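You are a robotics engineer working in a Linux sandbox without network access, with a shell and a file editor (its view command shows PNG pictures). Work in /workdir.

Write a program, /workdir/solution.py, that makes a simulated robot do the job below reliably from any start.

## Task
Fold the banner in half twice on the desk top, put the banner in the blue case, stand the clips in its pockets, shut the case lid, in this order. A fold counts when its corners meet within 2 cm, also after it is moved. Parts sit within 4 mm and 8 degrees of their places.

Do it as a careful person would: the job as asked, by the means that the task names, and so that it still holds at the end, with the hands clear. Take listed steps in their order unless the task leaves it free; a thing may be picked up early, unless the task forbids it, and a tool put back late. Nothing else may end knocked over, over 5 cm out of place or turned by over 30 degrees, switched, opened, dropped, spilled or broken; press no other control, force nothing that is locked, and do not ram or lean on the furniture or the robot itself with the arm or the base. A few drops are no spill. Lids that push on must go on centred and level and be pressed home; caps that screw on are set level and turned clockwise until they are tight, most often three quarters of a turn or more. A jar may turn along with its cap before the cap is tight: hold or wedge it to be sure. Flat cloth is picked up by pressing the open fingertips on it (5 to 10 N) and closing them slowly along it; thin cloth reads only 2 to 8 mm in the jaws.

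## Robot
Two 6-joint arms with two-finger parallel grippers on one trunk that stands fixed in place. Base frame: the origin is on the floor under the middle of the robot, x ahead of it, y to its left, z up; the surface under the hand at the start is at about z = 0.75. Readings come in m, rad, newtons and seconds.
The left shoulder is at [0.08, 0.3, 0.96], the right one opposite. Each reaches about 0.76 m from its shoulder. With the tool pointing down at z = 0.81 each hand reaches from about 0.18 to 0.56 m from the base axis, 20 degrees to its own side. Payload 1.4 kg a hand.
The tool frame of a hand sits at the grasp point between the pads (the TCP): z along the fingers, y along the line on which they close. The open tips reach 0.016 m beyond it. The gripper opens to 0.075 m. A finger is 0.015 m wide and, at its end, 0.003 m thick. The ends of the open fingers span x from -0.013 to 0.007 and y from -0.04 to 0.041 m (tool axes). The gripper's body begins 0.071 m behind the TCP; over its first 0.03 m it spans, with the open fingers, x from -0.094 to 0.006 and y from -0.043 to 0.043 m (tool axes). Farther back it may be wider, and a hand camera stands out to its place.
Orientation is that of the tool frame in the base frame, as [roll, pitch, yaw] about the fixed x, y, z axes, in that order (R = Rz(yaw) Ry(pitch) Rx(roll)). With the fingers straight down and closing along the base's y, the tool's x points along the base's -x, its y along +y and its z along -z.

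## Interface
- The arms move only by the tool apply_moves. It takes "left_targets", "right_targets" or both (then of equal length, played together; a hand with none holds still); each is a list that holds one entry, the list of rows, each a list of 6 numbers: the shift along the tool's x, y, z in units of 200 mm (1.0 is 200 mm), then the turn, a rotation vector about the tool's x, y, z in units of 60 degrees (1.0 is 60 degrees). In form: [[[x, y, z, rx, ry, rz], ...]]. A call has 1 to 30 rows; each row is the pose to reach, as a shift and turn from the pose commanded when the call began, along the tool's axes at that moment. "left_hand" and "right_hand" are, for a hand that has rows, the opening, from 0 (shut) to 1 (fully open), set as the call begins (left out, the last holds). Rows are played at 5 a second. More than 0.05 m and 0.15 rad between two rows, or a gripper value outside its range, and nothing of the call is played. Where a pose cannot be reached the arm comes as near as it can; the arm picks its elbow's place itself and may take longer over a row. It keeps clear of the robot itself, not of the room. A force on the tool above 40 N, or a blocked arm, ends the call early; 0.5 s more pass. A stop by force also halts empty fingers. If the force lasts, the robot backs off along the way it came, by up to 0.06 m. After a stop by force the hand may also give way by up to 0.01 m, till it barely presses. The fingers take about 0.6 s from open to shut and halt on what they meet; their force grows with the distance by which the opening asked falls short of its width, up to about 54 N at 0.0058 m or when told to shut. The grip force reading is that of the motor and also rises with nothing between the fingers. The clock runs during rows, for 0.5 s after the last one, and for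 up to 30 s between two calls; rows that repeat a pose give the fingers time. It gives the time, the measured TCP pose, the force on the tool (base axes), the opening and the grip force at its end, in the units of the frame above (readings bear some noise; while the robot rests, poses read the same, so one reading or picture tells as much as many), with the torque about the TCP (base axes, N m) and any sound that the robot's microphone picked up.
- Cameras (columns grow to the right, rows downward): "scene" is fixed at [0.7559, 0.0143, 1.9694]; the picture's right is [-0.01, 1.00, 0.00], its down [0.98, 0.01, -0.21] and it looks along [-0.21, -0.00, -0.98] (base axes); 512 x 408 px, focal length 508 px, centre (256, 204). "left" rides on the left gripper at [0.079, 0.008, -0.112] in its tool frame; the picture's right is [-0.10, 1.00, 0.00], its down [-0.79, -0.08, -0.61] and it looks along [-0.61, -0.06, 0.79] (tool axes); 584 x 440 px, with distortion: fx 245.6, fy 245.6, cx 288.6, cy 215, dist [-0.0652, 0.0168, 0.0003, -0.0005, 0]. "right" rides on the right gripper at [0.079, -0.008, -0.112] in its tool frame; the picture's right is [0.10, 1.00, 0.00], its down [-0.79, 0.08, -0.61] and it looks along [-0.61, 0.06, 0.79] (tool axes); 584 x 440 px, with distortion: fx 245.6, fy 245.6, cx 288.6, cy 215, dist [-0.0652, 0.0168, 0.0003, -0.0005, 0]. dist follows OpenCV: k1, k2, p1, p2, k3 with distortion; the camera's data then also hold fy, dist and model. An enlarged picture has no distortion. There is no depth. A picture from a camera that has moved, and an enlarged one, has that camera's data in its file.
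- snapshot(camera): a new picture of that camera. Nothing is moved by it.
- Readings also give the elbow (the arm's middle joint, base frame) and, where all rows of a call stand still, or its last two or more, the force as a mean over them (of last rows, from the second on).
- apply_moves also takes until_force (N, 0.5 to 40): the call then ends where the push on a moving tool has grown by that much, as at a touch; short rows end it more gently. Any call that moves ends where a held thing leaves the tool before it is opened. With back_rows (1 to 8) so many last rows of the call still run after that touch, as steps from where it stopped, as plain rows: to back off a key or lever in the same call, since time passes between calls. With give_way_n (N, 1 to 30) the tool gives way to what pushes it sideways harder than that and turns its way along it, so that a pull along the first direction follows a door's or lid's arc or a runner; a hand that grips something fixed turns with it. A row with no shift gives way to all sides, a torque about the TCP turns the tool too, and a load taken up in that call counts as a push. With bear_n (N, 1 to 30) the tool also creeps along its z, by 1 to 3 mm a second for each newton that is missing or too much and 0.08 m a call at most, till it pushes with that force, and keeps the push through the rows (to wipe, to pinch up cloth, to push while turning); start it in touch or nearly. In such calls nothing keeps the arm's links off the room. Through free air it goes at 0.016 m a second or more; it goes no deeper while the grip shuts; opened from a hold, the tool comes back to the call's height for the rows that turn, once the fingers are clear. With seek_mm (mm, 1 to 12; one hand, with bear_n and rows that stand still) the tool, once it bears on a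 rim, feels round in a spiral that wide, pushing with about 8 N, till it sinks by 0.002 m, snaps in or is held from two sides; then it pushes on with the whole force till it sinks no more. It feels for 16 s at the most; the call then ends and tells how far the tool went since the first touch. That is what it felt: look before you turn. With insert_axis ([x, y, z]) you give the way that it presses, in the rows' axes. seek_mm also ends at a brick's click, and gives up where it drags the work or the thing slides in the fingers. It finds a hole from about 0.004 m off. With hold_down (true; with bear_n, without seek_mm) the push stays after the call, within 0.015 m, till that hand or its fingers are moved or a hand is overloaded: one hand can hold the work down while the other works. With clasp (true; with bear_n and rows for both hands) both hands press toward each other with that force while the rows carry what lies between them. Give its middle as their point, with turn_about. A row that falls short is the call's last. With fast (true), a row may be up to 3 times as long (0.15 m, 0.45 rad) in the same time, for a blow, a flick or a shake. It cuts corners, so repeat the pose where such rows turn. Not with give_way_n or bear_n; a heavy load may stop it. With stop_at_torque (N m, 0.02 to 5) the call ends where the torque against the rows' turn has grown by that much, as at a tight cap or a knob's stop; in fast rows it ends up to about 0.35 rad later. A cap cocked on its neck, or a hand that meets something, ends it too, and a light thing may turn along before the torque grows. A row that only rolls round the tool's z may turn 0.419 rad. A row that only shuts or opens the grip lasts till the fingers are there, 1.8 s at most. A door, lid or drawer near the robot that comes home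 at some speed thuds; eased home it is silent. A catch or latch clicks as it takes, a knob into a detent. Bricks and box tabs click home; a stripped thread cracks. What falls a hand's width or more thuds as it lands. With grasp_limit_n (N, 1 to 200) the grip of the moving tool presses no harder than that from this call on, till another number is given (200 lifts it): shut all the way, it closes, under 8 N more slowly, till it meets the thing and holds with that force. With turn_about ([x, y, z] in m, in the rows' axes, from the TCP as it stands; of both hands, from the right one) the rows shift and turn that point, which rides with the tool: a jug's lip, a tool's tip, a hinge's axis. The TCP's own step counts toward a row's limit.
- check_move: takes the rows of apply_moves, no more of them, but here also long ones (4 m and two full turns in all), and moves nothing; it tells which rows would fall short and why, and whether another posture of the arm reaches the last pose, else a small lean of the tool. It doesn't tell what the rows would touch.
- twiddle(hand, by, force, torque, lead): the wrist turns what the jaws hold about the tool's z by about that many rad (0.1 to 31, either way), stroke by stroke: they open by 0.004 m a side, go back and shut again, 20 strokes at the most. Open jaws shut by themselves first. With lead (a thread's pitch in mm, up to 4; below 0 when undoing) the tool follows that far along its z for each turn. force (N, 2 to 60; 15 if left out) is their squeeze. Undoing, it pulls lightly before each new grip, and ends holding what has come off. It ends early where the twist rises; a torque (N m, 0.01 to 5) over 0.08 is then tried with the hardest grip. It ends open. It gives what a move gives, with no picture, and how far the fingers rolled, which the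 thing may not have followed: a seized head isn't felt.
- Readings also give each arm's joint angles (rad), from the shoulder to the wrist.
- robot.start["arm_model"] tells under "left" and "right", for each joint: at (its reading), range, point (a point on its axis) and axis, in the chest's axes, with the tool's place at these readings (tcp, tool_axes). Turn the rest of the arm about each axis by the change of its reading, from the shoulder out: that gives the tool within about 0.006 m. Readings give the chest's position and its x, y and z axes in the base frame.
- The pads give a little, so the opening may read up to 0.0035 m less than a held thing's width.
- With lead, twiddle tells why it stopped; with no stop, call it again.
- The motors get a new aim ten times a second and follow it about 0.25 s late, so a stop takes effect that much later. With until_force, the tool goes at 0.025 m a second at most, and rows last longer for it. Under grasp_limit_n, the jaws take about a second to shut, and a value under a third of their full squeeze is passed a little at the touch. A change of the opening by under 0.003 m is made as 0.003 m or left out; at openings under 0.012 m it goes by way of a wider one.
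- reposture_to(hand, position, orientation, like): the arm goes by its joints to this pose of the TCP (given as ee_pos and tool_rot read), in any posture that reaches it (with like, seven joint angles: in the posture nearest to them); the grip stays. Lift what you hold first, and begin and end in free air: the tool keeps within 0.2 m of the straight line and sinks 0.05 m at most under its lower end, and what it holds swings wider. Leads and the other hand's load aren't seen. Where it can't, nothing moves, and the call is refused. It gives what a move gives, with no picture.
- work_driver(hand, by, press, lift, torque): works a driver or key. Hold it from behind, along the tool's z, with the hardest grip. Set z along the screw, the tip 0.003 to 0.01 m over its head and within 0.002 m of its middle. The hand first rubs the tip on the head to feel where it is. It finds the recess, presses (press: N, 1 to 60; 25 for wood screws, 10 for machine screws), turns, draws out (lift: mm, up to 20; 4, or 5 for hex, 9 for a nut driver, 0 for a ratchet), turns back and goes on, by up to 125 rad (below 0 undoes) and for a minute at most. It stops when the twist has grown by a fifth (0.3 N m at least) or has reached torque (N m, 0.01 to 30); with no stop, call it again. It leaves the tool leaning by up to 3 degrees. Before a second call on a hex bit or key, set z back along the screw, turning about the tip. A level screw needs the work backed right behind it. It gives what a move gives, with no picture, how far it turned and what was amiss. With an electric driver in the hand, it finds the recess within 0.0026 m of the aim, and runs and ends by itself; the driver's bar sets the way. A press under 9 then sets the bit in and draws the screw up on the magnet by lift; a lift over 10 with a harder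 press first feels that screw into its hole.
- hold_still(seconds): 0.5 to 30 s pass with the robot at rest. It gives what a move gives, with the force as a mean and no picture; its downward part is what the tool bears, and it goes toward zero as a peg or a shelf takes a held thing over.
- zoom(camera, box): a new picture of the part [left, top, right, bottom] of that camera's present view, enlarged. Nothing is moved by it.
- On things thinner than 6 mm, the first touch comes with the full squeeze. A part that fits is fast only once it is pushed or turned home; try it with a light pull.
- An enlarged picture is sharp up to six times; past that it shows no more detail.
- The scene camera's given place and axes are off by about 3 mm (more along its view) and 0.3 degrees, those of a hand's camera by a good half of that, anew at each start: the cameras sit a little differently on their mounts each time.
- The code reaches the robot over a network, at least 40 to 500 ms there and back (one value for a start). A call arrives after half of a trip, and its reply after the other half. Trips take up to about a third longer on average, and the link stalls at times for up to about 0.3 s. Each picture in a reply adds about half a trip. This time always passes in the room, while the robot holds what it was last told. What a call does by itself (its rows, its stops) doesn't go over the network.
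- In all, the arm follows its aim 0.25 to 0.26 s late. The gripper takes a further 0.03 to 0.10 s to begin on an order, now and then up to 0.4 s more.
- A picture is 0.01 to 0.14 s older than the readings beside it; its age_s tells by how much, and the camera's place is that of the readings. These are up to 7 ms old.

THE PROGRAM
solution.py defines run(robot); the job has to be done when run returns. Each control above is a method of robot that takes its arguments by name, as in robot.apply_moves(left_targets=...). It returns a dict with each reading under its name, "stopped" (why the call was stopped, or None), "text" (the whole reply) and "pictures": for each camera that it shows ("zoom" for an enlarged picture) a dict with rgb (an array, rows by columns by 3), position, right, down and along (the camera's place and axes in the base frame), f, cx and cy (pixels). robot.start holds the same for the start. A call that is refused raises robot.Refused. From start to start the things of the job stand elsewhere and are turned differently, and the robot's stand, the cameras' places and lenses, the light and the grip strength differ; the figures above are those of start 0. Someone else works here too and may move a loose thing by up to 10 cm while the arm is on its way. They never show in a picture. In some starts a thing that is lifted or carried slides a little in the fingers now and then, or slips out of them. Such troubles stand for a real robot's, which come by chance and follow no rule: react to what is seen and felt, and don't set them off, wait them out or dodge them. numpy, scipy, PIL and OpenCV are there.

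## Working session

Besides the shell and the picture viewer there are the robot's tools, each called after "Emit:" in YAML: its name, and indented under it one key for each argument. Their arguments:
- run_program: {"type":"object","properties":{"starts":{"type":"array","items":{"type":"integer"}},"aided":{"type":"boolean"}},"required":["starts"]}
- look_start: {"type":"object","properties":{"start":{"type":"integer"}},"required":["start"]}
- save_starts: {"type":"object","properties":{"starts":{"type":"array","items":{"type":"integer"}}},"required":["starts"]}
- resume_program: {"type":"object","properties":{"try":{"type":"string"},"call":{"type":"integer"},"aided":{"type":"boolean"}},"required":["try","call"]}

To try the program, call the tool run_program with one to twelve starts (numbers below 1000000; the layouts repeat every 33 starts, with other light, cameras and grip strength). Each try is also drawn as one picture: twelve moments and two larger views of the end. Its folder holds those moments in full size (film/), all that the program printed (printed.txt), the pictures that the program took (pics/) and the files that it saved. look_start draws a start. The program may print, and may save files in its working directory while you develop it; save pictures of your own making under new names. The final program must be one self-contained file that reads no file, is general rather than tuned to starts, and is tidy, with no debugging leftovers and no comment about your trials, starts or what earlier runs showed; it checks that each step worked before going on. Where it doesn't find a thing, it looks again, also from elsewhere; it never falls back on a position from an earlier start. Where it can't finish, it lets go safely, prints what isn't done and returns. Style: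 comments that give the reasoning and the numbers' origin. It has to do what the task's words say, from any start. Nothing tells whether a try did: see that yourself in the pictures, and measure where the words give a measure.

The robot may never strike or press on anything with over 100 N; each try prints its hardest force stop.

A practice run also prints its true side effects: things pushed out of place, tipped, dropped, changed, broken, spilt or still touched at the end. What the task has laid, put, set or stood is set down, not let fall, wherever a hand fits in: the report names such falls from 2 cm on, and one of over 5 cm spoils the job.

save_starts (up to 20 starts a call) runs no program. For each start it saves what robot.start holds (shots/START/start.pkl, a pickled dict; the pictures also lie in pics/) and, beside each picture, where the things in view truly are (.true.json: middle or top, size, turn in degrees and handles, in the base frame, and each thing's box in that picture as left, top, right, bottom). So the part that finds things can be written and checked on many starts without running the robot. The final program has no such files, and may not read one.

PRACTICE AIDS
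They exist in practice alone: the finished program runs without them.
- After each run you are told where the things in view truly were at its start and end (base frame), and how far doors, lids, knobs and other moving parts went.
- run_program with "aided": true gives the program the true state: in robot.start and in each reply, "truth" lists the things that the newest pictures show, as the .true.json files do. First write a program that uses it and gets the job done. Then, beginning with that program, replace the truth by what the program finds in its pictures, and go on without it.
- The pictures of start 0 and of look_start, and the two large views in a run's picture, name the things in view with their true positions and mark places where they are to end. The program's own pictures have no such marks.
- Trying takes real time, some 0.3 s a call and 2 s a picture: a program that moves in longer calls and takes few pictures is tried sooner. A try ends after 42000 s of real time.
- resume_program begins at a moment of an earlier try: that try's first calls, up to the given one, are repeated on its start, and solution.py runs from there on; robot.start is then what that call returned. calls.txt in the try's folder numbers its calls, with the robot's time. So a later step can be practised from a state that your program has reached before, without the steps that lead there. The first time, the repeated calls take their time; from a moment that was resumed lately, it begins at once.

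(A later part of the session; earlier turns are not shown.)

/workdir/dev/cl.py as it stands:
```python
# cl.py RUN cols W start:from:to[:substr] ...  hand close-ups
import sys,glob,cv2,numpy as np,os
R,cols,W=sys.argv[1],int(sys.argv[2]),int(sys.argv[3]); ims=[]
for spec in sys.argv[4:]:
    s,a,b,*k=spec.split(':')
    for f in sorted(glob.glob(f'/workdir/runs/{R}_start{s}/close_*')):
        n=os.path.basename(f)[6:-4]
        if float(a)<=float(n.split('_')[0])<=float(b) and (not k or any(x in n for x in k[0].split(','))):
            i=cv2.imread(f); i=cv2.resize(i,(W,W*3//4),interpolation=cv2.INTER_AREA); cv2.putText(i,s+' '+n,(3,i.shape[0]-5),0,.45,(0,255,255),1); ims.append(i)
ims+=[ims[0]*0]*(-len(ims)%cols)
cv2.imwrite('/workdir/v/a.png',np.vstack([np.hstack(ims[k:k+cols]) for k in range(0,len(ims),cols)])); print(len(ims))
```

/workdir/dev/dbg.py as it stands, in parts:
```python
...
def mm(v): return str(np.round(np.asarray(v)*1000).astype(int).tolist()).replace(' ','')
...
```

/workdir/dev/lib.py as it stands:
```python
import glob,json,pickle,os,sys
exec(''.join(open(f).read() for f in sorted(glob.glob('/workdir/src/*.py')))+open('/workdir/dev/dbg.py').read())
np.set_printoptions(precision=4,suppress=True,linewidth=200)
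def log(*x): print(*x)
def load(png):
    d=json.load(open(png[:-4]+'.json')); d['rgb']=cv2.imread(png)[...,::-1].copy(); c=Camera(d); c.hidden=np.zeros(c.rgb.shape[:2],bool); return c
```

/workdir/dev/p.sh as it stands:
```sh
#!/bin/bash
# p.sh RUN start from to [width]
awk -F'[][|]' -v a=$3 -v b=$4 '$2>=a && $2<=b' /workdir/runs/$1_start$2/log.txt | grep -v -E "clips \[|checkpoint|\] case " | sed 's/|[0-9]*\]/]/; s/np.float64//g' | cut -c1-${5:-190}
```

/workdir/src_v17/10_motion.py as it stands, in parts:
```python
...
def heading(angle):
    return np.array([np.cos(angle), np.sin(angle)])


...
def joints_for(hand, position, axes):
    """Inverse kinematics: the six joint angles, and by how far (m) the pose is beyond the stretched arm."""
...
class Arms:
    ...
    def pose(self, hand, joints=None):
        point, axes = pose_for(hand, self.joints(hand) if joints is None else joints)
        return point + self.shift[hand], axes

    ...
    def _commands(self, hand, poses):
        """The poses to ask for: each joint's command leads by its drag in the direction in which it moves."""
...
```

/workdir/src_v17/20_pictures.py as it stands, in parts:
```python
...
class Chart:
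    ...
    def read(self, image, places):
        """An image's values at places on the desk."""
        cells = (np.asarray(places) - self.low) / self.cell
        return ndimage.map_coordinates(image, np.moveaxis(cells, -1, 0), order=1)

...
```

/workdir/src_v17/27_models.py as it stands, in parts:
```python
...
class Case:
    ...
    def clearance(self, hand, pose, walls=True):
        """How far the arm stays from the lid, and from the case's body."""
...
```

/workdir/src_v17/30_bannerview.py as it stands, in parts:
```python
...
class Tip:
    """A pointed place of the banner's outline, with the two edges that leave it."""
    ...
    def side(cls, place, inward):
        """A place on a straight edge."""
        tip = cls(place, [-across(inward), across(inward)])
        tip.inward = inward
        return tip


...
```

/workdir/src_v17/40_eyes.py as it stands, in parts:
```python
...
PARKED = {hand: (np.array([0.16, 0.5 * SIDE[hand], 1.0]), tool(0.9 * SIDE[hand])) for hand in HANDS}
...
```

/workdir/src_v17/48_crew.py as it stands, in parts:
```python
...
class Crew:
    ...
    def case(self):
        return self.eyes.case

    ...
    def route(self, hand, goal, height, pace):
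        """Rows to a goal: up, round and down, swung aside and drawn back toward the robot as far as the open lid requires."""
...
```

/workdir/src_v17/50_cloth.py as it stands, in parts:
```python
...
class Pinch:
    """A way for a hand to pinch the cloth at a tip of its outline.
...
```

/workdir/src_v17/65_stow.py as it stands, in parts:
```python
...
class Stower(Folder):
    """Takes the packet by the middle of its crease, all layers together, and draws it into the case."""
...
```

```bash
cd /workdir; ls runs/054_start156/ck* runs/053_start101/ck*; cat > /tmp/t.py <<'E'
exec(open('/workdir/dev/lib.py').read())
f=sorted(glob.glob('/workdir/runs/054_start156/ck_flat*'))[-1]
c=pickle.load(open(f,'rb'))
def mk(cls,d): o=cls.__new__(cls); vars(o).update(d); return o
a=mk(Arms,c['A']); e=mk(Eyes,c['E']); e.arms=a; e.case=mk(Case,c['case']); e.first_case=mk(Case,c['first'])
print(np.degrees(a.zero_error['right']),a.shift['right'],e.case.place)
F=Stower(a,e)
tip=Tip.side(np.array([.422,.135]),heading(np.radians(74)))
p=Pinch('right',tip,np.radians(74),.45,.06); p.inset=p.inset+[-.012,.012]
a.aim['right']=p.pose(0.012); a.lead['right']=np.zeros(6)
print('start',joints_for('right',*a.aim['right']))
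rows=F.route('right',PARKED['right'],.14,.5)
for r,cmd in zip(rows,a._commands('right',rows)):
    print(mm(r[0]),joints_for('right',*r)[0].round(2),joints_for('right',*cmd)[0].round(2),mm(e.case.clearance('right',r,False)))
E
python3 /tmp/t.py; grep -n -B12 -m1 "CASE MOVED" runs/053_start101/log.txt | cut -c1-250
```

```text
runs/053_start101/ck_flat_157.pkl
runs/053_start101/ck_fold1_181.pkl
runs/053_start101/ck_fold1_222.pkl
runs/053_start101/ck_fold1_265.pkl
runs/053_start101/ck_fold1_310.pkl
runs/054_start156/ck_flat_235.pkl
runs/054_start156/ck_flat_531.pkl
[-0.3408  0.6655 -0.089  -2.3666  1.2935  1.3957] [-0.0096 -0.0028  0.005 ] [ 0.386  -0.1643]
start (array([ 0.89  ,  1.2058,  0.7696,  0.7478,  0.1708, -0.3652]), 0.0)
[412,156,814] [ 0.89  1.12  0.8   0.78  0.17 -0.37] [ 0.88  1.16  0.7   0.88  0.16 -0.4 ] 144
[412,156,852] [ 0.89  1.05  0.78  0.83  0.17 -0.36] [ 0.88  1.09  0.67  0.92  0.16 -0.4 ] 152
[412,156,890] [ 0.89  1.01  0.73  0.9   0.17 -0.36] [ 0.88  1.05  0.61  0.99  0.16 -0.4 ] 160
[388,124,890] [ 0.91  0.98  0.73  1.08  0.11 -0.37] [ 0.91  1.02  0.61  1.17  0.09 -0.42] 175
[364,92,890] [ 0.93  0.97  0.74  1.23  0.05 -0.37] [ 0.92  1.01  0.65  1.32  0.03 -0.4 ] 172
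[339,61,890] [ 0.95  0.96  0.78  1.37 -0.   -0.35] [ 0.94  0.99  0.7   1.45 -0.03 -0.38] 172
[392,-27,902] [ 0.72  0.8   1.01  1.29 -0.   -0.33] [ 0.71  0.82  0.96  1.34 -0.03 -0.36] 83
[422,-119,914] [ 0.5   0.67  1.18  1.25 -0.   -0.31] [ 0.49  0.69  1.14  1.29 -0.03 -0.33] 50
[428,-210,927] [ 0.27  0.55  1.32  1.23 -0.   -0.29] [ 0.27  0.57  1.29  1.26 -0.03 -0.31] 38
[413,-295,939] [ 0.05  0.44  1.44  1.22 -0.   -0.27] [ 0.06  0.46  1.41  1.25 -0.03 -0.28] 51
[380,-368,951] [-0.18  0.34  1.54  1.23 -0.   -0.25] [-0.16  0.35  1.52  1.25 -0.03 -0.25] 108
[333,-427,963] [-0.4   0.24  1.62  1.25 -0.   -0.23] [-0.38  0.24  1.62  1.29 -0.03 -0.23] 186
[278,-468,976] [-0.62  0.14  1.69  1.27 -0.   -0.21] [-0.6   0.13  1.7   1.31 -0.03 -0.2 ] 257
[218,-493,988] [-0.85  0.04  1.75  1.31 -0.   -0.19] [-0.82  0.03  1.77  1.35 -0.03 -0.18] 326
[160,-500,1000] [-1.07 -0.06  1.79  1.36 -0.   -0.17] [-1.03 -0.08  1.82  1.4  -0.03 -0.15] 387
[160,-500,1000] [-1.07 -0.02  1.77  1.4   0.   -0.17] [-1.04 -0.01  1.77  1.43 -0.02 -0.16] 387
[160,-500,1000] [-1.07 -0.02  1.77  1.4   0.   -0.17] [-1.04 -0.01  1.77  1.43 -0.02 -0.16] 387
109-[493.8|3462] pinch l [377,68] ang 91 yaw 25 tilt 0.0 askew 0  press -2,2,1 shut 25,4,1 up 23,-1,22 gap 0.0022
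110-[501.3|3551] taut 422
111-[501.3|3553]    taut ['[22,1,37,44]', '[36,43,17,9]']
112-[513.9|3657]    single ['[22,1,39,47]']
113-[517.0|3684] trailing r exp [360,-35] off [-9,-19] from holder 369 0.3
114-[528.1|3773] pinch r [351,-54] ang 86 yaw -3 tilt 0.0 askew 0  press -3,-0,1 shut 22,-4,1 up 26,0,26 gap 0.0022
115-[538.3|3876] taut 489
116-[538.3|3878]    taut ['[25,1,38,50]', '[36,49,26,0]']
117-[538.3|3878] lane [315,193] 0.0 cost 4.8
118-[544.0|3942]    shaken [[4,-16,-19],[0,0,0],[-5,-32,-21],[1,-47,-1]] [251,381,261,360]
119-[551.8|4022] upper right striped right 0.18
120-[556.1|4068] TIGHT ROUTE right -0.009 0.006
121:[556.1|4109] CASE MOVED [-56,-338] -6
```

```bash
cd /workdir; python3 dev/cl.py 054 6 320 135:423:445:_r_ 142:400:420:_r_ 145:489:512:_r_ 145:578:600:_r_ 145:677:700:_r_ 149:457:476:_r_ 149:734:754:_r_ 135:815:840:_r_ 138:461:480:_r_ 158:767:786:_r_ 157:525:548:_r_ 148:875:900:_r_
```

```text
36
```

View /workdir/v/a.png

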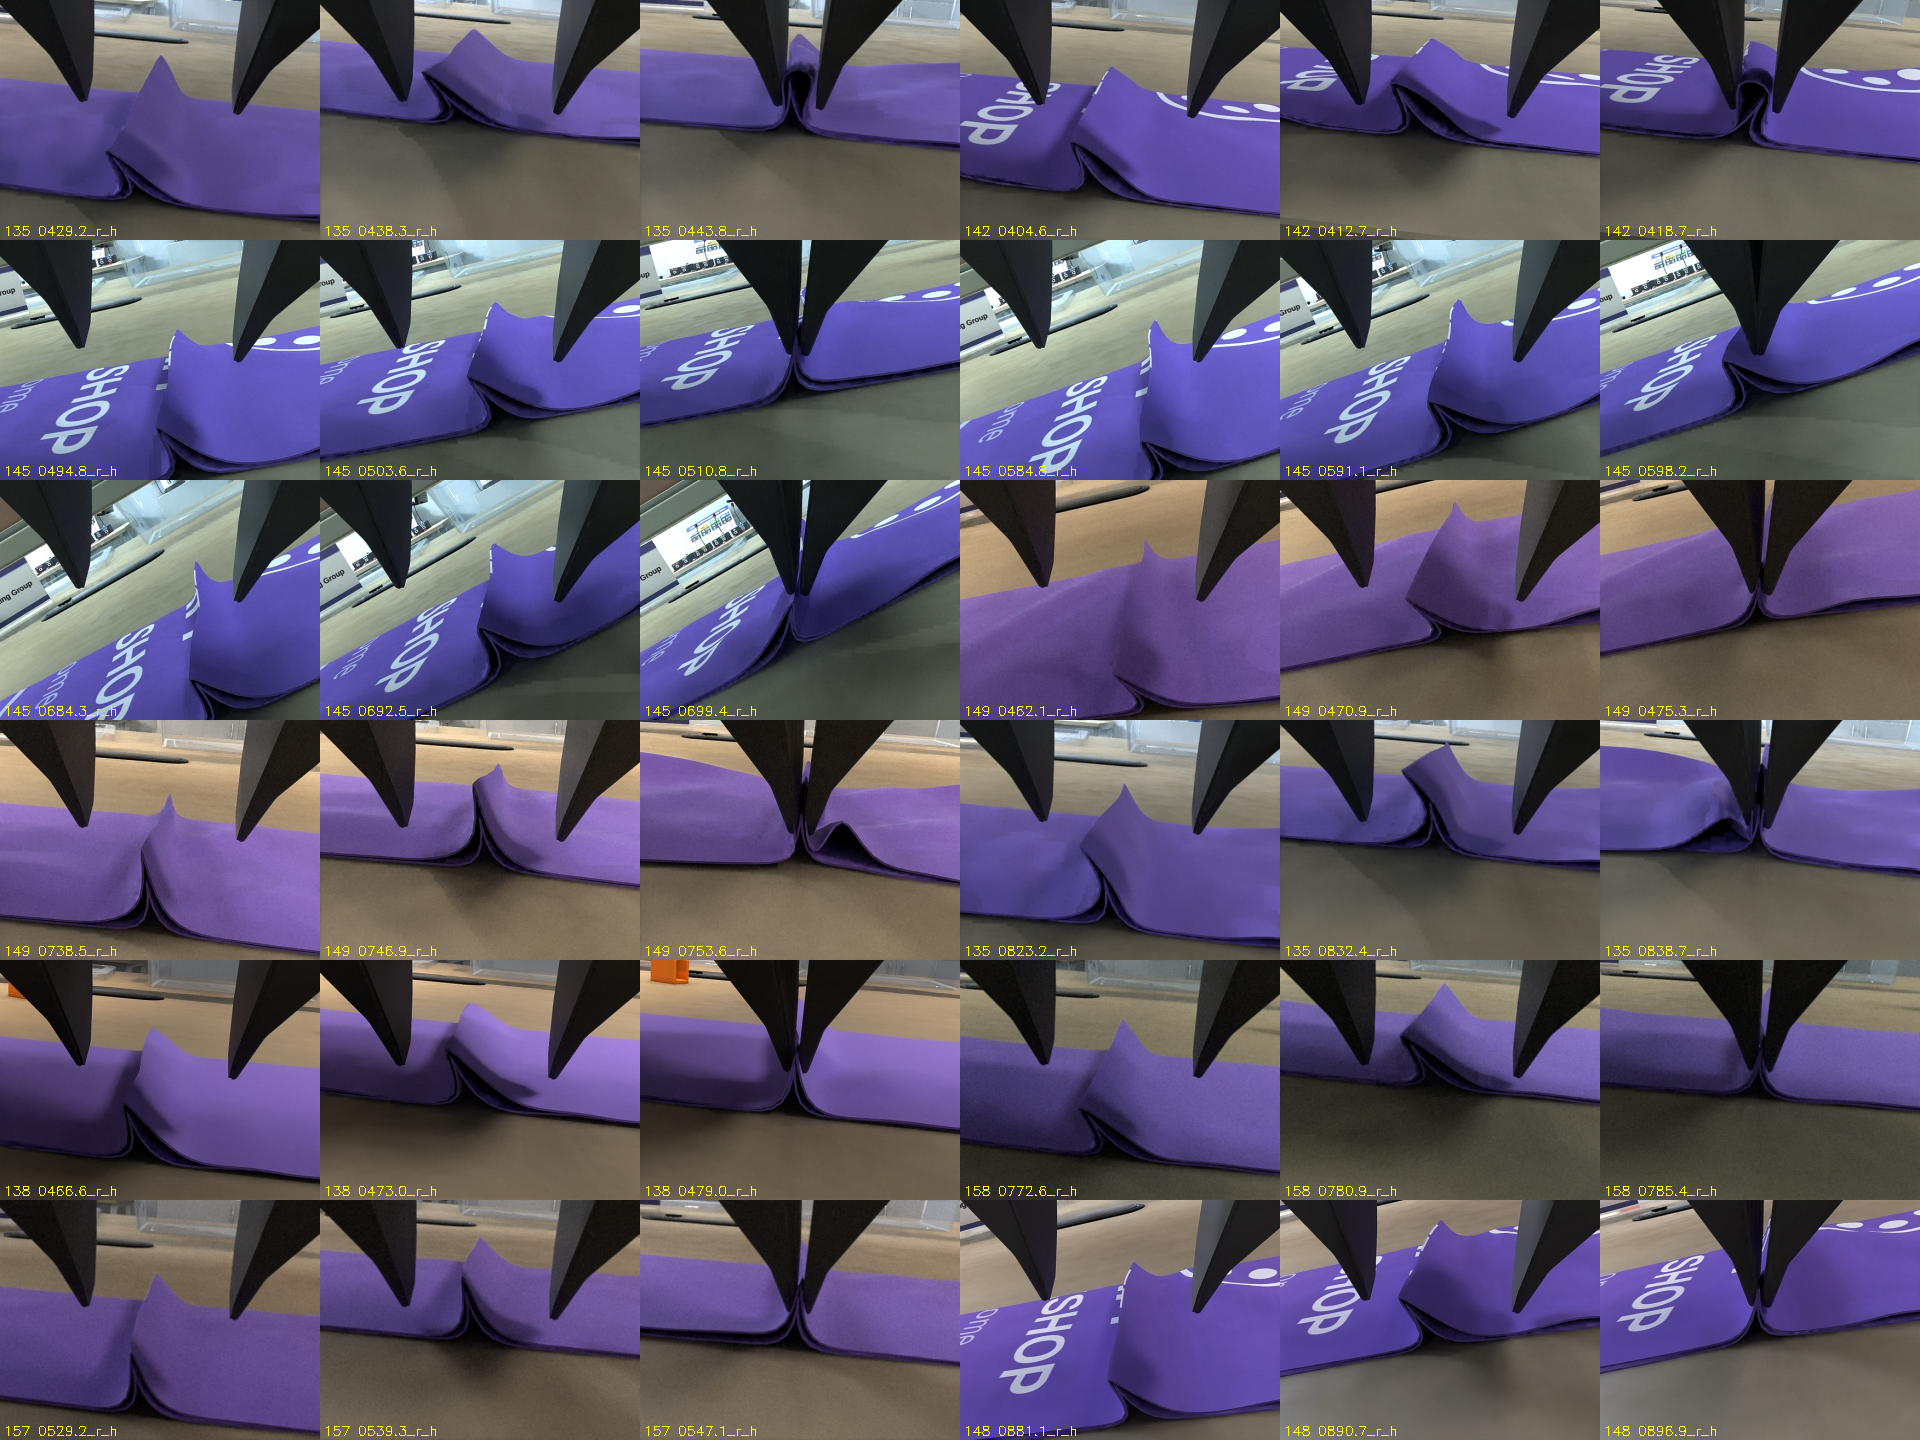

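```bash
cd /workdir; dev/p.sh 054 139 90 1300 150 | grep -v "single\|lane \|shaken\|TEXT" | sed 's/press.*gap/gap/; s/ corners.*A / A /' | head -120
```

```text
[93.1] sheet [470,189] 0.32 w 220 d [0,52,149,143,221] ext [246,266] A 0.038
[93.1] ROUND diagonal False front
[109.1] pinch l [469,251] ang 93 yaw 11 tilt 0.0 askew 0  gap 0.0
[120.9] pinch l [469,251] ang 93 yaw 11 tilt 0.0 askew 0  gap 0.0
[125.3] sheet [477,179] 0.27 w 194 d [15,141,157,240,221] ext [251,253] A 0.038
[125.3] ROUND diagonal True front
[140.7] pinch l [657,112] ang 180 yaw -45 tilt 0.8 askew 45  gap 0.0016
[152.9] trailing r exp [381,-87] off [-12,174] from holder 175 2.5
[165.7] pinch r [369,87] ang 89 yaw 41 tilt 0.1 askew 0  gap 0.0027
[170.8] taut 308
[170.8]    taut ['[35,30,16,13]', '[11,2,38,36]']
[186.0] trailing l exp [381,43] off [-6,-36] from holder 313 0.9
[198.2] pinch l [374,7] ang 120 yaw 9 tilt 0.0 askew 0  gap 0.0019
[206.1] taut 390
[206.1]    taut ['[37,40,24,1]', '[11,2,36,40]']
[221.7] trailing r exp [381,-87] off [-18,-40] from holder 390 0.5
[230.6] STOP row 1 (right hand): the held thing left the tool
[235.4] pinch r [363,-127] ang 80 yaw 5 tilt 0.0 askew 0  gap 0.0019
[247.6] taut 490
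[247.6]    taut ['[37,50,26,1]', '[26,0,36,50]']
[262.7] upper left striped right 0.0
[270.9] trailing l exp [489,227] off [-3,44] from holder 380 0.8
[283.6] pinch l [485,271] ang 114 yaw 85 tilt 0.0 askew 0  gap 0.0
[295.3] pinch l [485,271] ang 114 yaw 85 tilt 0.0 askew 0  gap 0.0
[302.0] sheet [509,70] 0.15 w 366 d [213,189,128,67,22] ext [246,383] A 0.039
[302.0] ROUND diagonal False front
[319.1] pinch l [538,-111] ang 24 yaw -73 tilt 0.6 askew 79  gap 0.0019
[330.9] trailing r exp [381,-87] off [-61,90] from holder 266 1.1
[344.0] pinch r [319,3] ang 55 yaw -3 tilt 0.0 askew 0  gap 0.003
[350.9] taut 360
[350.9]    taut ['[22,3,33,37]', '[28,38,25,0]']
[366.0] trailing l exp [381,43] off [-139,-117] from holder 271 2.7
[378.8] pinch l [242,-73] ang 84 yaw 14 tilt 0.0 askew 34  gap 0.0
[390.5] pinch l [242,-73] ang 84 yaw 14 tilt 0.0 askew 34  gap 0.0
[402.5] sheet [251,-74] -2.59 w 1 d [0,0,0,0,0] ext [159,141] A 0.014
[402.5] ROUND diagonal True back
[418.1] pinch l [287,-87] ang 180 yaw -90 tilt 0.0 askew 0  gap 0.0035
[431.9] STOP row 1 (left hand): the held thing left the tool
[436.6] pinch l [341,-64] ang 180 yaw -90 tilt 0.0 askew 0  gap 0.0024
[449.3] trailing r exp [381,-87] off [-97,168] from holder 205 2.5
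[462.5] pinch r [284,81] ang 116 yaw -14 tilt 0.0 askew 0  gap 0.0019
[467.6] taut 324
[467.6]    taut ['[33,26,6,19]', '[2,20,32,26]']
[485.2] trailing l exp [381,43] off [-33,-30] from holder 321 1.3
[497.5] pinch l [348,13] ang 126 yaw 19 tilt 0.0 askew 0  gap 0.0016
[505.7] taut 397
[505.7]    taut ['[41,21,13,11]', '[2,21,45,38]']
[522.1] trailing r exp [381,-87] off [18,43] from holder 306 1.1
[529.3] STOP row 1 (right hand): the held thing left the tool
[535.7] pinch r [399,-43] ang 77 yaw 36 tilt 0.0 askew 0  gap 0.0019
[544.5] taut 413
[544.5]    taut ['[41,39,13,12]', '[2,22,46,36]']
[558.9] upper right striped left 0.0
[577.6] sheet [498,114] 0.18 w 503 d [161,192,119,89,81] ext [204,470] A 0.051
[577.6] ROUND diagonal False back
[593.5] pinch l [564,335] ang 69 yaw -25 tilt 0.1 askew 0  gap 0.0111
[604.9] pinch l [564,335] ang 69 yaw -25 tilt 0.1 askew 0  gap 0.0024
[617.5] trailing r exp [381,-87] off [-34,132] from holder 219 2.2
[631.0] pinch r [347,46] ang 89 yaw 130 tilt 0.0 askew 0  gap 0.0027
[636.1] taut 315
[636.1]    taut ['[38,34,9,13]', '[9,12,38,21]']
[651.4] trailing l exp [381,43] off [-11,-75] from holder 274 1.1
[663.6] pinch l [370,-32] ang 81 yaw 18 tilt 0.0 askew 0  gap 0.0016
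[672.6] taut 393
[672.6]    taut ['[43,37,3,24]', '[10,12,41,24]']
[688.1] trailing r exp [381,-87] off [-5,10] from holder 339 0.6
[699.7] pinch r [376,-77] ang 94 yaw -28 tilt 0.0 askew 0  gap 0.0019
[711.6] taut 496
[711.6]    taut ['[50,38,2,24]', '[1,24,50,32]']
[727.3] upper right striped left 0.0
[735.1] trailing r exp [489,58] off [-108,168] from holder 228 2.3
[749.4] pinch r [381,226] ang 111 yaw 95 tilt 0.8 askew 0  gap 0.0019
[753.3] taut 221
[753.3]    taut ['[39,32,2,22]', '[34,19,24,2]']
[769.6] trailing r exp [381,-87] off [-6,2] from holder 347 0.2
[777.6] STOP row 1 (right hand): the held thing left the tool
[782.3] pinch r [375,-85] ang 81 yaw 7 tilt 0.0 askew 0  gap 0.0016
[794.4] taut 501
[794.4]    taut ['[51,38,2,24]', '[2,24,51,29]']
[809.5] upper right striped left 0.0
[828.8] sheet [555,187] -0.07 w 532 d [50,101,129,100,74] ext [148,502] A 0.039
[828.8] ROUND diagonal True back
[844.5] pinch l [504,276] ang 180 yaw -90 tilt 0.0 askew 0  gap 0.0019
[857.0] trailing r exp [381,-87] off [88,208] from holder 166 2.5
[870.7] pinch r [469,122] ang 6 yaw 83 tilt 0.6 askew 68  gap 0.0019
[874.6] taut 265
[874.6]    taut ['[35,25,14,25]', '[15,9,32,36]']
[889.9] trailing l exp [381,43] off [-12,-25] from holder 324 0.3
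[902.0] pinch l [369,18] ang 75 yaw 2 tilt 0.0 askew 0  gap 0.0016
[910.0] taut 399
[910.0]    taut ['[46,39,0,20]', '[15,9,41,41]']
[925.5] trailing r exp [381,-87] off [-4,0] from holder 349 0.5
[933.9] STOP row 1 (right hand): the held thing left the tool
[938.6] pinch r [377,-87] ang 98 yaw 28 tilt 0.0 askew 0  gap 0.0022
[949.3] taut 471
[949.3]    taut ['[49,38,0,22]', '[4,26,48,33]']
[963.6] upper right striped left 0.0
[976.6] trailing r exp [497,46] off [-94,183] from holder 193 2.3
[989.0] pinch r [403,229] ang 109 yaw 86 tilt 0.8 askew 0  gap 0.0019
[992.8] taut 206
[992.8]    taut ['[40,25,1,22]', '[34,16,21,1]']
[1012.7] trailing r exp [381,-87] off [79,-16] from holder 374 1.4
[1024.1] pinch r [459,-103] ang 62 yaw 32 tilt 0.0 askew 0  gap 0.0019
[1034.0] taut 445
[1034.0]    taut ['[47,38,1,23]', '[7,18,45,34]']
[1050.4] trailing l exp [381,43] off [18,-88] from holder 261 1.6
[1062.7] pinch l [399,-45] ang 82 yaw -38 tilt 0.1 askew 0  gap 0.0
[1074.3] pinch l [399,-45] ang 82 yaw -38 tilt 0.1 askew 0  gap 0.0016
[1081.4] taut 374
[1081.4]    taut ['[36,28,7,25]', '[7,18,40,29]']
[1096.5] trailing r exp [381,-87] off [-56,60] from holder 294 1.5
[1108.5] pinch r [325,-27] ang 129 yaw -10 tilt 0.0 askew 0  gap 0.0022
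[1117.5] taut 415
[1117.5]    taut ['[43,28,8,26]', '[1,22,44,36]']
[1133.1] upper right striped left 0.0
[1145.0] trailing r exp [479,18] off [-87,47] from holder 287 1.8
[1157.0] pinch r [392,65] ang 124 yaw -67 tilt 0.0 askew 0  gap 0.0024
[1161.9] taut 256
[1161.9]    taut ['[34,27,8,27]', '[21,0,29,13]']
[1177.9] trailing r exp [381,-87] off [-3,45] from holder 304 1.2
```

```bash
cd /workdir; wc -l src/*; cat dev/b.sh; cat dev/e26.py
```

```text
   413 src/10_motion.py
   109 src/20_pictures.py
   132 src/25_fitting.py
    72 src/27_models.py
   193 src/30_bannerview.py
    89 src/35_clipview.py
   178 src/40_eyes.py
   122 src/45_calibration.py
   117 src/48_crew.py
   333 src/50_cloth.py
   320 src/55_spread.py
   301 src/60_fold.py
    96 src/65_stow.py
   283 src/70_clips.py
   106 src/80_lid.py
    31 src/90_run.py
  2895 total
#!/bin/bash
cd /workdir; cat src/*.py dev/dbg.py dev/$1.py > solution.py; python3 -m py_compile solution.py && echo built
def main(robot):
    CAP[0]=1300
    _job(robot)
```

```bash
cd /workdir; cat src/10_motion*
```

```text
import re
from contextlib import suppress
from copy import copy
from functools import lru_cache
from itertools import chain, islice, product

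import numpy as np
import cv2
from scipy import ndimage
from scipy.optimize import least_squares
from scipy.spatial.transform import Rotation

# ---------------------------------------------------------------------------------------------
# Geometry of the arms
# ---------------------------------------------------------------------------------------------

HANDS = ("left", "right")
SIDE = {"left": 1.0, "right": -1.0}
OTHER = {"left": "right", "right": "left"}
DESK_Z = 0.75
TIP = 0.016  # the fingertips reach this far beyond the TCP
FULL_GAP = 0.075
ROW_TIME, LONGEST_ROW = 0.2, 0.125
UP = np.array([0.0, 0.0, 1.0])
POINTING_DOWN = np.diag([-1.0, 1.0, -1.0])

# Link sizes and joint ranges, read off robot.start["arm_model"].
ARM_ROOT = {hand: np.array([0.06, 0.3 * SIDE[hand]]) for hand in HANDS}
SHOULDER_OUT, SHOULDER_Z = 0.02, 0.96
UPPER_ARM, FOREARM, WRIST_LINK, ELBOW_ZERO = 0.264, 0.2523, 0.074, 0.240
WRIST_TO_TCP = np.array([0.0437, 0.0, 0.1664])
JOINT_LOW = np.array([-2.58, -1.536, 0.30, -1.536, -1.536, -2.059])
JOINT_HIGH = np.array([2.58, 2.059, 3.054, 1.536, 1.536, 2.059])
# Where there is a choice the elbow is kept bent: stretched, its friction can read as a force of 40 N on the tool.
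ELBOW_BENT = 0.58
MOST_TWIST = 1.92  # of the hand's yaw from the arm's own direction: the last joint's range, less a margin
# The joints' zero errors turn the hand everywhere, but were measured to shift it by under 2 mm at this place.
HOME = {hand: (np.array([0.397, 0.3 * SIDE[hand], 0.883]), POINTING_DOWN) for hand in HANDS}
# Friction stops each joint short of its command; this is four fifths of that angle, so as not to overshoot.
JOINT_DRAG = np.radians([0.25, 1.0, 0.8, 0.6, 0.35, 0.6])
# Spheres (x, y, z, radius in the tool's axes) round wrist, gripper, fingers and camera, sized from pictures.
HAND_SPHERES = np.array([[-0.044, 0, -0.166, 0.045], [-0.044, 0, -0.115, 0.052], [-0.04, 0.035, -0.07, 0.035],
                         [-0.04, -0.035, -0.07, 0.035], [-0.02, 0.035, -0.03, 0.022], [-0.02, -0.035, -0.03, 0.022],
                         [-0.003, 0.025, 0.004, 0.012], [-0.003, -0.025, 0.004, 0.012], [0.035, 0, -0.125, 0.022],
                         [0.079, 0, -0.112, 0.025]])
# The robot refuses poses that it reckons too near to itself; these margins cover how its reckoning differs from the spheres.
ARM_ROOM, TRUNK_ROOM = 0.02, 0.015
# Reasons for a stop that a sticking joint can also set off.
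FELL_SHORT = "fell short"
FALSE_ALARMS = ("arm was blocked", FELL_SHORT)
LOST = "left the tool"  # cloth that only shifts between the fingers is reported so too; whether it is lost shows in the end


class Trouble(Exception):
    """A step failed in a way that the program cannot mend."""


def unit(v):
    return np.asarray(v, float) / (np.linalg.norm(v) + 1e-12)


def norm(v):
    return float(np.linalg.norm(v))


def wrap(angle, period=2 * np.pi):
    return (angle + period / 2) % period - period / 2


def bearing(v):
    return float(np.arctan2(v[1], v[0]))


def heading(angle):
    return np.array([np.cos(angle), np.sin(angle)])


def across(v):
    """The plane vector v turned a quarter turn to the left."""
    return np.array([-v[1], v[0]])


def at(xy, height):
    """The point this high above the desk."""
    return np.array([xy[0], xy[1], DESK_Z + height])


def turn(rotvec):
    return cv2.Rodrigues(np.asarray(rotvec, float))[0]


def yawed(yaw):
    return turn(UP * yaw)


def turn_between(a, b):
    """Rotation vector, in base axes, that takes orientation a to b."""
    return Rotation.from_matrix(b @ a.T).as_rotvec()


def tool(yaw, tilt=0.0, toward=None):
    """Fingers down, closing across the direction yaw, then swung out by tilt toward a bearing."""
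    toward = yaw if toward is None else toward
    axis = np.array([np.sin(toward), -np.cos(toward), 0.0])
    return turn(axis * tilt) @ turn(UP * yaw) @ POINTING_DOWN


def outward(hand, point):
    """The bearing of a point as seen from the arm's first joint."""
    return bearing(np.asarray(point)[:2] - ARM_ROOT[hand])


def joints_for(hand, position, axes):
    """Inverse kinematics: the six joint angles, and by how far (m) the pose is beyond the stretched arm."""
    wrist = position - axes @ WRIST_TO_TCP
    swing = outward(hand, wrist)
    local = turn(-UP * swing) @ axes
    sideways = np.arcsin(np.clip(local[1, 2], -1, 1))
    pitch = np.arctan2(local[0, 2], local[2, 2]) % (2 * np.pi)
    roll = bearing(((turn([0, pitch, 0]) @ turn([-sideways, 0, 0])).T @ local)[:, 0])
    out = norm(wrist[:2] - ARM_ROOT[hand]) - SHOULDER_OUT - WRIST_LINK * np.sin(pitch)
    up = wrist[2] - SHOULDER_Z - WRIST_LINK * np.cos(pitch)
    span = np.hypot(out, up)
    bend = np.arccos(np.clip((span**2 - UPPER_ARM**2 - FOREARM**2) / (2 * UPPER_ARM * FOREARM), -1, 1))
    shoulder = np.arctan2(out, up) - np.arctan2(FOREARM * np.sin(bend), UPPER_ARM + FOREARM * np.cos(bend))
    elbow = bend + ELBOW_ZERO
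    joints = np.array([swing, shoulder, elbow, wrap(pitch - shoulder - elbow), sideways, roll])
    return joints, max(0.0, span - UPPER_ARM - FOREARM)


def pose_for(hand, joints):
    """Forward kinematics."""
    swing, shoulder, elbow, wrist, sideways, roll = joints
    slopes = np.array([shoulder, shoulder + elbow - ELBOW_ZERO, shoulder + elbow + wrist])
    links = np.array([UPPER_ARM, FOREARM, WRIST_LINK])
    centre = np.append(ARM_ROOT[hand] + heading(swing) * (SHOULDER_OUT + links @ np.sin(slopes)),
                       SHOULDER_Z + links @ np.cos(slopes))
    axes = turn(UP * swing) @ turn([0, slopes[2], 0]) @ turn([-sideways, 0, 0]) @ turn(UP * roll)
    return centre + axes @ WRIST_TO_TCP, axes


def jacobian(hand, joints):
    """Shift and turn of the tool (rows) for each joint (columns)."""
    position, axes = pose_for(hand, joints)
    nudged = [pose_for(hand, joints + 1e-5 * step) for step in np.eye(6)]
    return np.array([np.append(p - position, turn_between(axes, r)) for p, r in nudged]).T / 1e-5


def joint_room(hand, position, axes, elbow=ELBOW_BENT):
    """How far (rad) the joint nearest to a limit stays from it at this pose; below 0 if out of reach."""
    joints, beyond = joints_for(hand, position, axes)
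    return float(min(*(joints - JOINT_LOW), *(JOINT_HIGH - joints), joints[2] - elbow)) - 10 * beyond


def blend(a, b, share):
    return a[0] + (b[0] - a[0]) * share, turn(turn_between(a[1], b[1]) * share) @ a[1]


def stride(a, b):
    """The distance between two poses; as in a row's limits, 3 rad count as a metre."""
    return max(norm(b[0] - a[0]), norm(turn_between(a[1], b[1])) / 3)


def within_reach(hand, pose, elbow=0.0):
    """The pose, with the fingers swung outward as far as it takes to keep the joints off their limits."""
    point, axes = pose
    pivot = np.append(-across(heading(outward(hand, point))), 0)
    best, most = pose, -np.inf
    for tilt in np.arange(0, 1.2, 0.03):
        leaning = turn(pivot * tilt) @ axes
        room = joint_room(hand, point, leaning, elbow)
        if room > 0.05:
            return point, leaning
        if room > most + 0.01:
            best, most = (point, leaning), room
    return best


def swung(hand, a, b, share):
    """A pose between a and b on an arc round the arm's root, on which no joint turns the long way round."""
    polar = [np.array([outward(hand, p), norm(p[:2] - ARM_ROOT[hand]), p[2]]) for p, _ in (a, b)]
    swing, radius, z = polar[0] + share * (polar[1] - polar[0])
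    joints = [joints_for(hand, *pose)[0] for pose in (a, b)]
    axes = pose_for(hand, joints[0] + share * (joints[1] - joints[0]))[1]
    return np.append(ARM_ROOT[hand] + radius * heading(swing), z), axes


def arm_spheres(hand, pose):
    """Middles and radii of spheres that hold the arm from the middle of the upper arm on."""
    point, axes = pose
    swing, shoulder, elbow, wrist = joints_for(hand, point, axes)[0][:4]

    def along(slope):
        return np.append(np.sin(slope) * heading(swing), np.cos(slope))

    joint = np.append(ARM_ROOT[hand] + SHOULDER_OUT * heading(swing), SHOULDER_Z) + UPPER_ARM * along(shoulder)
    forearm = joint + np.outer(np.linspace(0, FOREARM, 5), along(shoulder + elbow - ELBOW_ZERO))
    motor = point - axes @ WRIST_TO_TCP + 0.055 * along(shoulder + elbow + wrist - np.pi / 2)
    middles = np.vstack([forearm, motor, point + HAND_SPHERES[:, :3] @ axes.T, joint - 0.1 * along(shoulder)])
    return middles, np.concatenate([[0.071] + [0.05] * 4, [0.042], HAND_SPHERES[:, 3], [0.045]])


def between_spheres(some, others):
    return float((np.linalg.norm(some[0][:, None] - others[0], axis=-1) - some[1][:, None] - others[1]).min())


def between_arms(poses):
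    """How far the two arms stay from each other."""
    return between_spheres(*(arm_spheres(hand, poses[hand]) for hand in HANDS))


def off_trunk(hand, pose):
    """How far the hand stays from the beam that carries the arms, whose size is that which check_move keeps off."""
    middles, radii = arm_spheres(hand, pose)
    return float((np.linalg.norm(np.maximum(np.abs(middles) - [0.166, 0.44, 0.871], 0), axis=1) - radii).min())


def off_desk(hand, pose):
    """How far the gripper's body and the camera stay above the desk."""
    middles, radii = arm_spheres(hand, pose)
    return float((middles[:, 2] - radii)[radii >= 0.025].min() - DESK_Z)


def yaw_of(axes):
    """The yaw that tool() was given, for a tool that leans by less than a quarter turn."""
    lean = np.cross(axes[:, 2], -UP)
    return bearing(turn(unit(lean) * np.arccos(np.clip(-axes[2, 2], -1, 1))) @ -axes[:, 0])


def upright(hand, point, yaw=None, room=0.15):
    """The pose at a point with the fingers as near to vertical as the reach allows."""
    point, out = np.array(point, float), outward(hand, point)
    yaw = out if yaw is None else out + np.clip(wrap(yaw - out), -1.8, 1.8)
    poses = [(point, tool(yaw, tilt, out)) for tilt in np.arange(0, 1.6, 0.04)]
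    rooms = [min(joint_room(hand, *pose), room) for pose in poses]
    return poses[int(np.argmax(rooms))]


def fingertips(pose):
    return pose[0] + TIP * pose[1][:, 2]


def fingertips_at(hand, point, axes):
    """The pose with the fingertips at a point, its axes turned and swung outward no more than the joints require."""
    out = outward(hand, point)
    twist = wrap(yaw_of(axes) - out)
    axes = yawed(np.clip(twist, -MOST_TWIST, MOST_TWIST) - twist) @ axes
    best, most = None, -np.inf
    for tilt in np.arange(0, 1.6, 0.04):
        leaning = turn(np.append(-across(heading(out)), 0) * tilt) @ axes
        pose = point - TIP * leaning[:, 2], leaning
        room = joint_room(hand, *pose)
        if room > 0.11:
            return pose
        if room > most + 0.01:
            best, most = pose, room
    return best


def both_at(places, axes):
    """Poses for both hands' fingertips at these places, leaning apart as far as the arms need room."""
    pivot = np.append(across(unit((places["left"] - places["right"])[:2])), 0)
    best, most = None, -np.inf
    for lean in np.arange(0, 0.71, 0.1):
        poses = {hand: fingertips_at(hand, places[hand], turn(pivot * lean * SIDE[hand]) @ axes[hand]) for hand in HANDS}
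        room = between_arms(poses)
        if room > ARM_ROOM:
            return poses
        if room > most:
            best, most = poses, room
    return best


class Arms:
    """Moves the hands to true poses in the base frame, making up for the joints' zero errors and friction."""

    def __init__(self, robot):
        self.robot = robot
        self.state = robot.start
        self.zero_error = {hand: np.zeros(6) for hand in HANDS}
        self.shift = {hand: np.zeros(3) for hand in HANDS}
        self.sent, self.aim, self.lead = {}, {}, {}
        self.clicks, self.adrift = 0, set()
        for hand in HANDS:
            self.take_reading_as_aim(hand)

    def reading(self, hand):
        axes = Rotation.from_euler("xyz", self.state[hand + "_tool_rot"]).as_matrix()
        return np.array(self.state[hand + "_ee_pos"]), axes

    def joints(self, hand):
        return joints_for(hand, *self.reading(hand))[0] + self.zero_error[hand]

    def joints_at(self, hand, pose):
        return joints_for(hand, pose[0] - self.shift[hand], pose[1])[0]

    def pose(self, hand, joints=None):
        point, axes = pose_for(hand, self.joints(hand) if joints is None else joints)
        return point + self.shift[hand], axes

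    def gap(self, hand):
        return self.state[hand + "_finger_gap"]

    def set_zero_error(self, hand, zero_error):
        aim = self.joints_at(hand, self.aim[hand]) + zero_error - self.zero_error[hand]
        self.zero_error[hand] = zero_error
        self.shift[hand] = HOME[hand][0] - pose_for(hand, joints_for(hand, *HOME[hand])[0] + zero_error)[0]
        self.aim[hand] = self.pose(hand, aim)

    def take_reading_as_aim(self, hand):
        self.sent[hand], self.aim[hand], self.lead[hand] = self.reading(hand), self.pose(hand), np.zeros(6)

    def regain(self, hand):
        """Rows count from the commanded pose, which is only roughly known after a stop: this sets it anew, in free air."""
        if hand in self.adrift:
            point, axes = self.sent[hand]
            with suppress(self.robot.Refused):
                self.state = self.robot.reposture_to(hand=hand, position=point.tolist(), like=list(self.state[hand + "_joint angles"]),
                                                     orientation=Rotation.from_matrix(axes).as_euler("xyz").tolist())
                self.adrift.remove(hand)

    def _commands(self, hand, poses):
        """The poses to ask for: each joint's command leads by its drag in the direction in which it moves."""
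        commands, before = [], self.joints_at(hand, self.aim[hand])
        for pose in poses:
            joints, lead = self.joints_at(hand, pose), self.lead[hand]
            self.lead[hand] = np.clip(lead + 3 * (joints - before), np.minimum(lead, -JOINT_DRAG), np.maximum(lead, JOINT_DRAG))
            commands.append(pose_for(hand, np.clip(joints + self.lead[hand] - self.zero_error[hand], JOINT_LOW, JOINT_HIGH)))
            before = joints
        return commands

    def _play(self, rows, gaps=None, **options):
        """One call of apply_moves. Returns why it ended early, if it did."""
        commands = {hand: self._commands(hand, poses) for hand, poses in rows.items()}
        for hand, poses in commands.items():
            origin, axes = self.sent[hand]
            options[hand + "_targets"] = [[
                (axes.T @ (p - origin) / 0.2).tolist() + (axes.T @ turn_between(axes, r) / (np.pi / 3)).tolist()
                for p, r in poses]]
            if max(map(stride, [self.sent[hand]] + poses, poses)) > 0.049:
                options["fast"] = True
        for hand, gap in (gaps or {}).items():
            options[hand + "_hand"] = float(np.clip(gap / FULL_GAP, 0, 1))
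        try:
            self.state = self.robot.apply_moves(**options)
        except self.robot.Refused as refusal:
            log('REFUSED', refusal)
            return f"refused: {refusal}"
        self.clicks += "click" in self.state["text"]
        stopped = self.state["stopped"]
        short = re.search(r"out of reach.*?row (\d+)", self.state["text"])
        if short and not stopped:
            stopped = f"{FELL_SHORT} in row {short[1]}"
        for hand in HANDS if stopped else ():
            # A stop also makes an idle hand's present place its command.
            self.take_reading_as_aim(hand)
            self.adrift.add(hand)
        for hand in () if stopped else rows:
            self.sent[hand], self.aim[hand] = commands[hand][-1], rows[hand][-1]
        return stopped

    def follow(self, paths, speed=0.2, gaps=None, wait=0, **options):
        """Move the hands in step through their waypoints; speed is in m/s, or a list with one for each leg."""
        legs = len(next(iter(paths.values())))
        rows = {hand: [] for hand in paths}
        for leg, pace in enumerate(np.broadcast_to(speed, legs)):
            ends = {hand: (path[leg - 1] if leg else self.aim[hand], path[leg]) for hand, path in paths.items()}
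            count = max(1, int(np.ceil(max(stride(*pair) for pair in ends.values()) / (ROW_TIME * pace))))
            shares = np.arange(1, count + 1) / count
            if leg == legs - 1 and pace > 0.15:
                shares = np.insert(shares, -1, 1 - 0.25 / count)  # a gentle stop, as the wrist trails
            for hand, pair in ends.items():
                rows[hand] += [within_reach(hand, blend(*pair, share)) for share in shares]
        return self.play(rows, gaps, wait, **options)

    def play(self, rows, gaps=None, wait=0, despite=FALSE_ALARMS, **options):
        """Any number of rows; a hand that has fewer waits for the other. A stop for a reason in despite is passed over once."""
        count = max(map(len, rows.values())) + wait
        steps = {hand: [self.aim[hand]] for hand in rows}
        for index in range(count):
            ends = {hand: (steps[hand][-1], poses[min(index, len(poses) - 1)]) for hand, poses in rows.items()}
            parts = 1 + int(max(stride(*pair) for pair in ends.values()) / LONGEST_ROW)
            for hand, pair in ends.items():
                steps[hand] += [blend(*pair, part / parts) for part in range(1, parts + 1)]
        for first in range(1, len(next(iter(steps.values()))), 30):
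            stopped = self._play({hand: poses[first:first + 30] for hand, poses in steps.items()}, gaps, **options)
            row = re.search(r"in row (\d+)", stopped or "")
            if row and any(reason in stopped for reason in despite):
                rest = {hand: poses[min(first + int(row[1]), len(poses)) - 1:] for hand, poses in steps.items()}
                return self.play(rest, gaps, despite=(), **options)
            if stopped:
                return stopped
        return None

    def go(self, hand, *waypoints, gap=None, **options):
        return self.follow({hand: list(waypoints)}, gaps=None if gap is None else {hand: gap}, **options)

    def grip(self, gaps, **options):
        return self.play({hand: [self.aim[hand]] for hand in gaps}, gaps, **options)

    def settle(self, hands, tolerance=0.001, tries=4):
        """Nudge the joints' commands till the hands, which must be free of contact, rest at their aims."""
        for _ in range(tries):
            off = [hand for hand in hands if stride(self.pose(hand), self.aim[hand]) > tolerance]
            if not off:
                return
            for hand in off:
                miss = self.joints_at(hand, self.aim[hand]) - self.joints(hand)
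                way = np.sign(miss)
                # A joint sticks till its command is a whole drag ahead; what it already has of that counts.
                lead = way * np.maximum(way * (self.lead[hand] + miss), 0.8 * JOINT_DRAG)
                self.lead[hand] = np.where(np.abs(miss) > 0.001, lead, self.lead[hand])
            self.play({hand: [self.aim[hand]] for hand in off})
```

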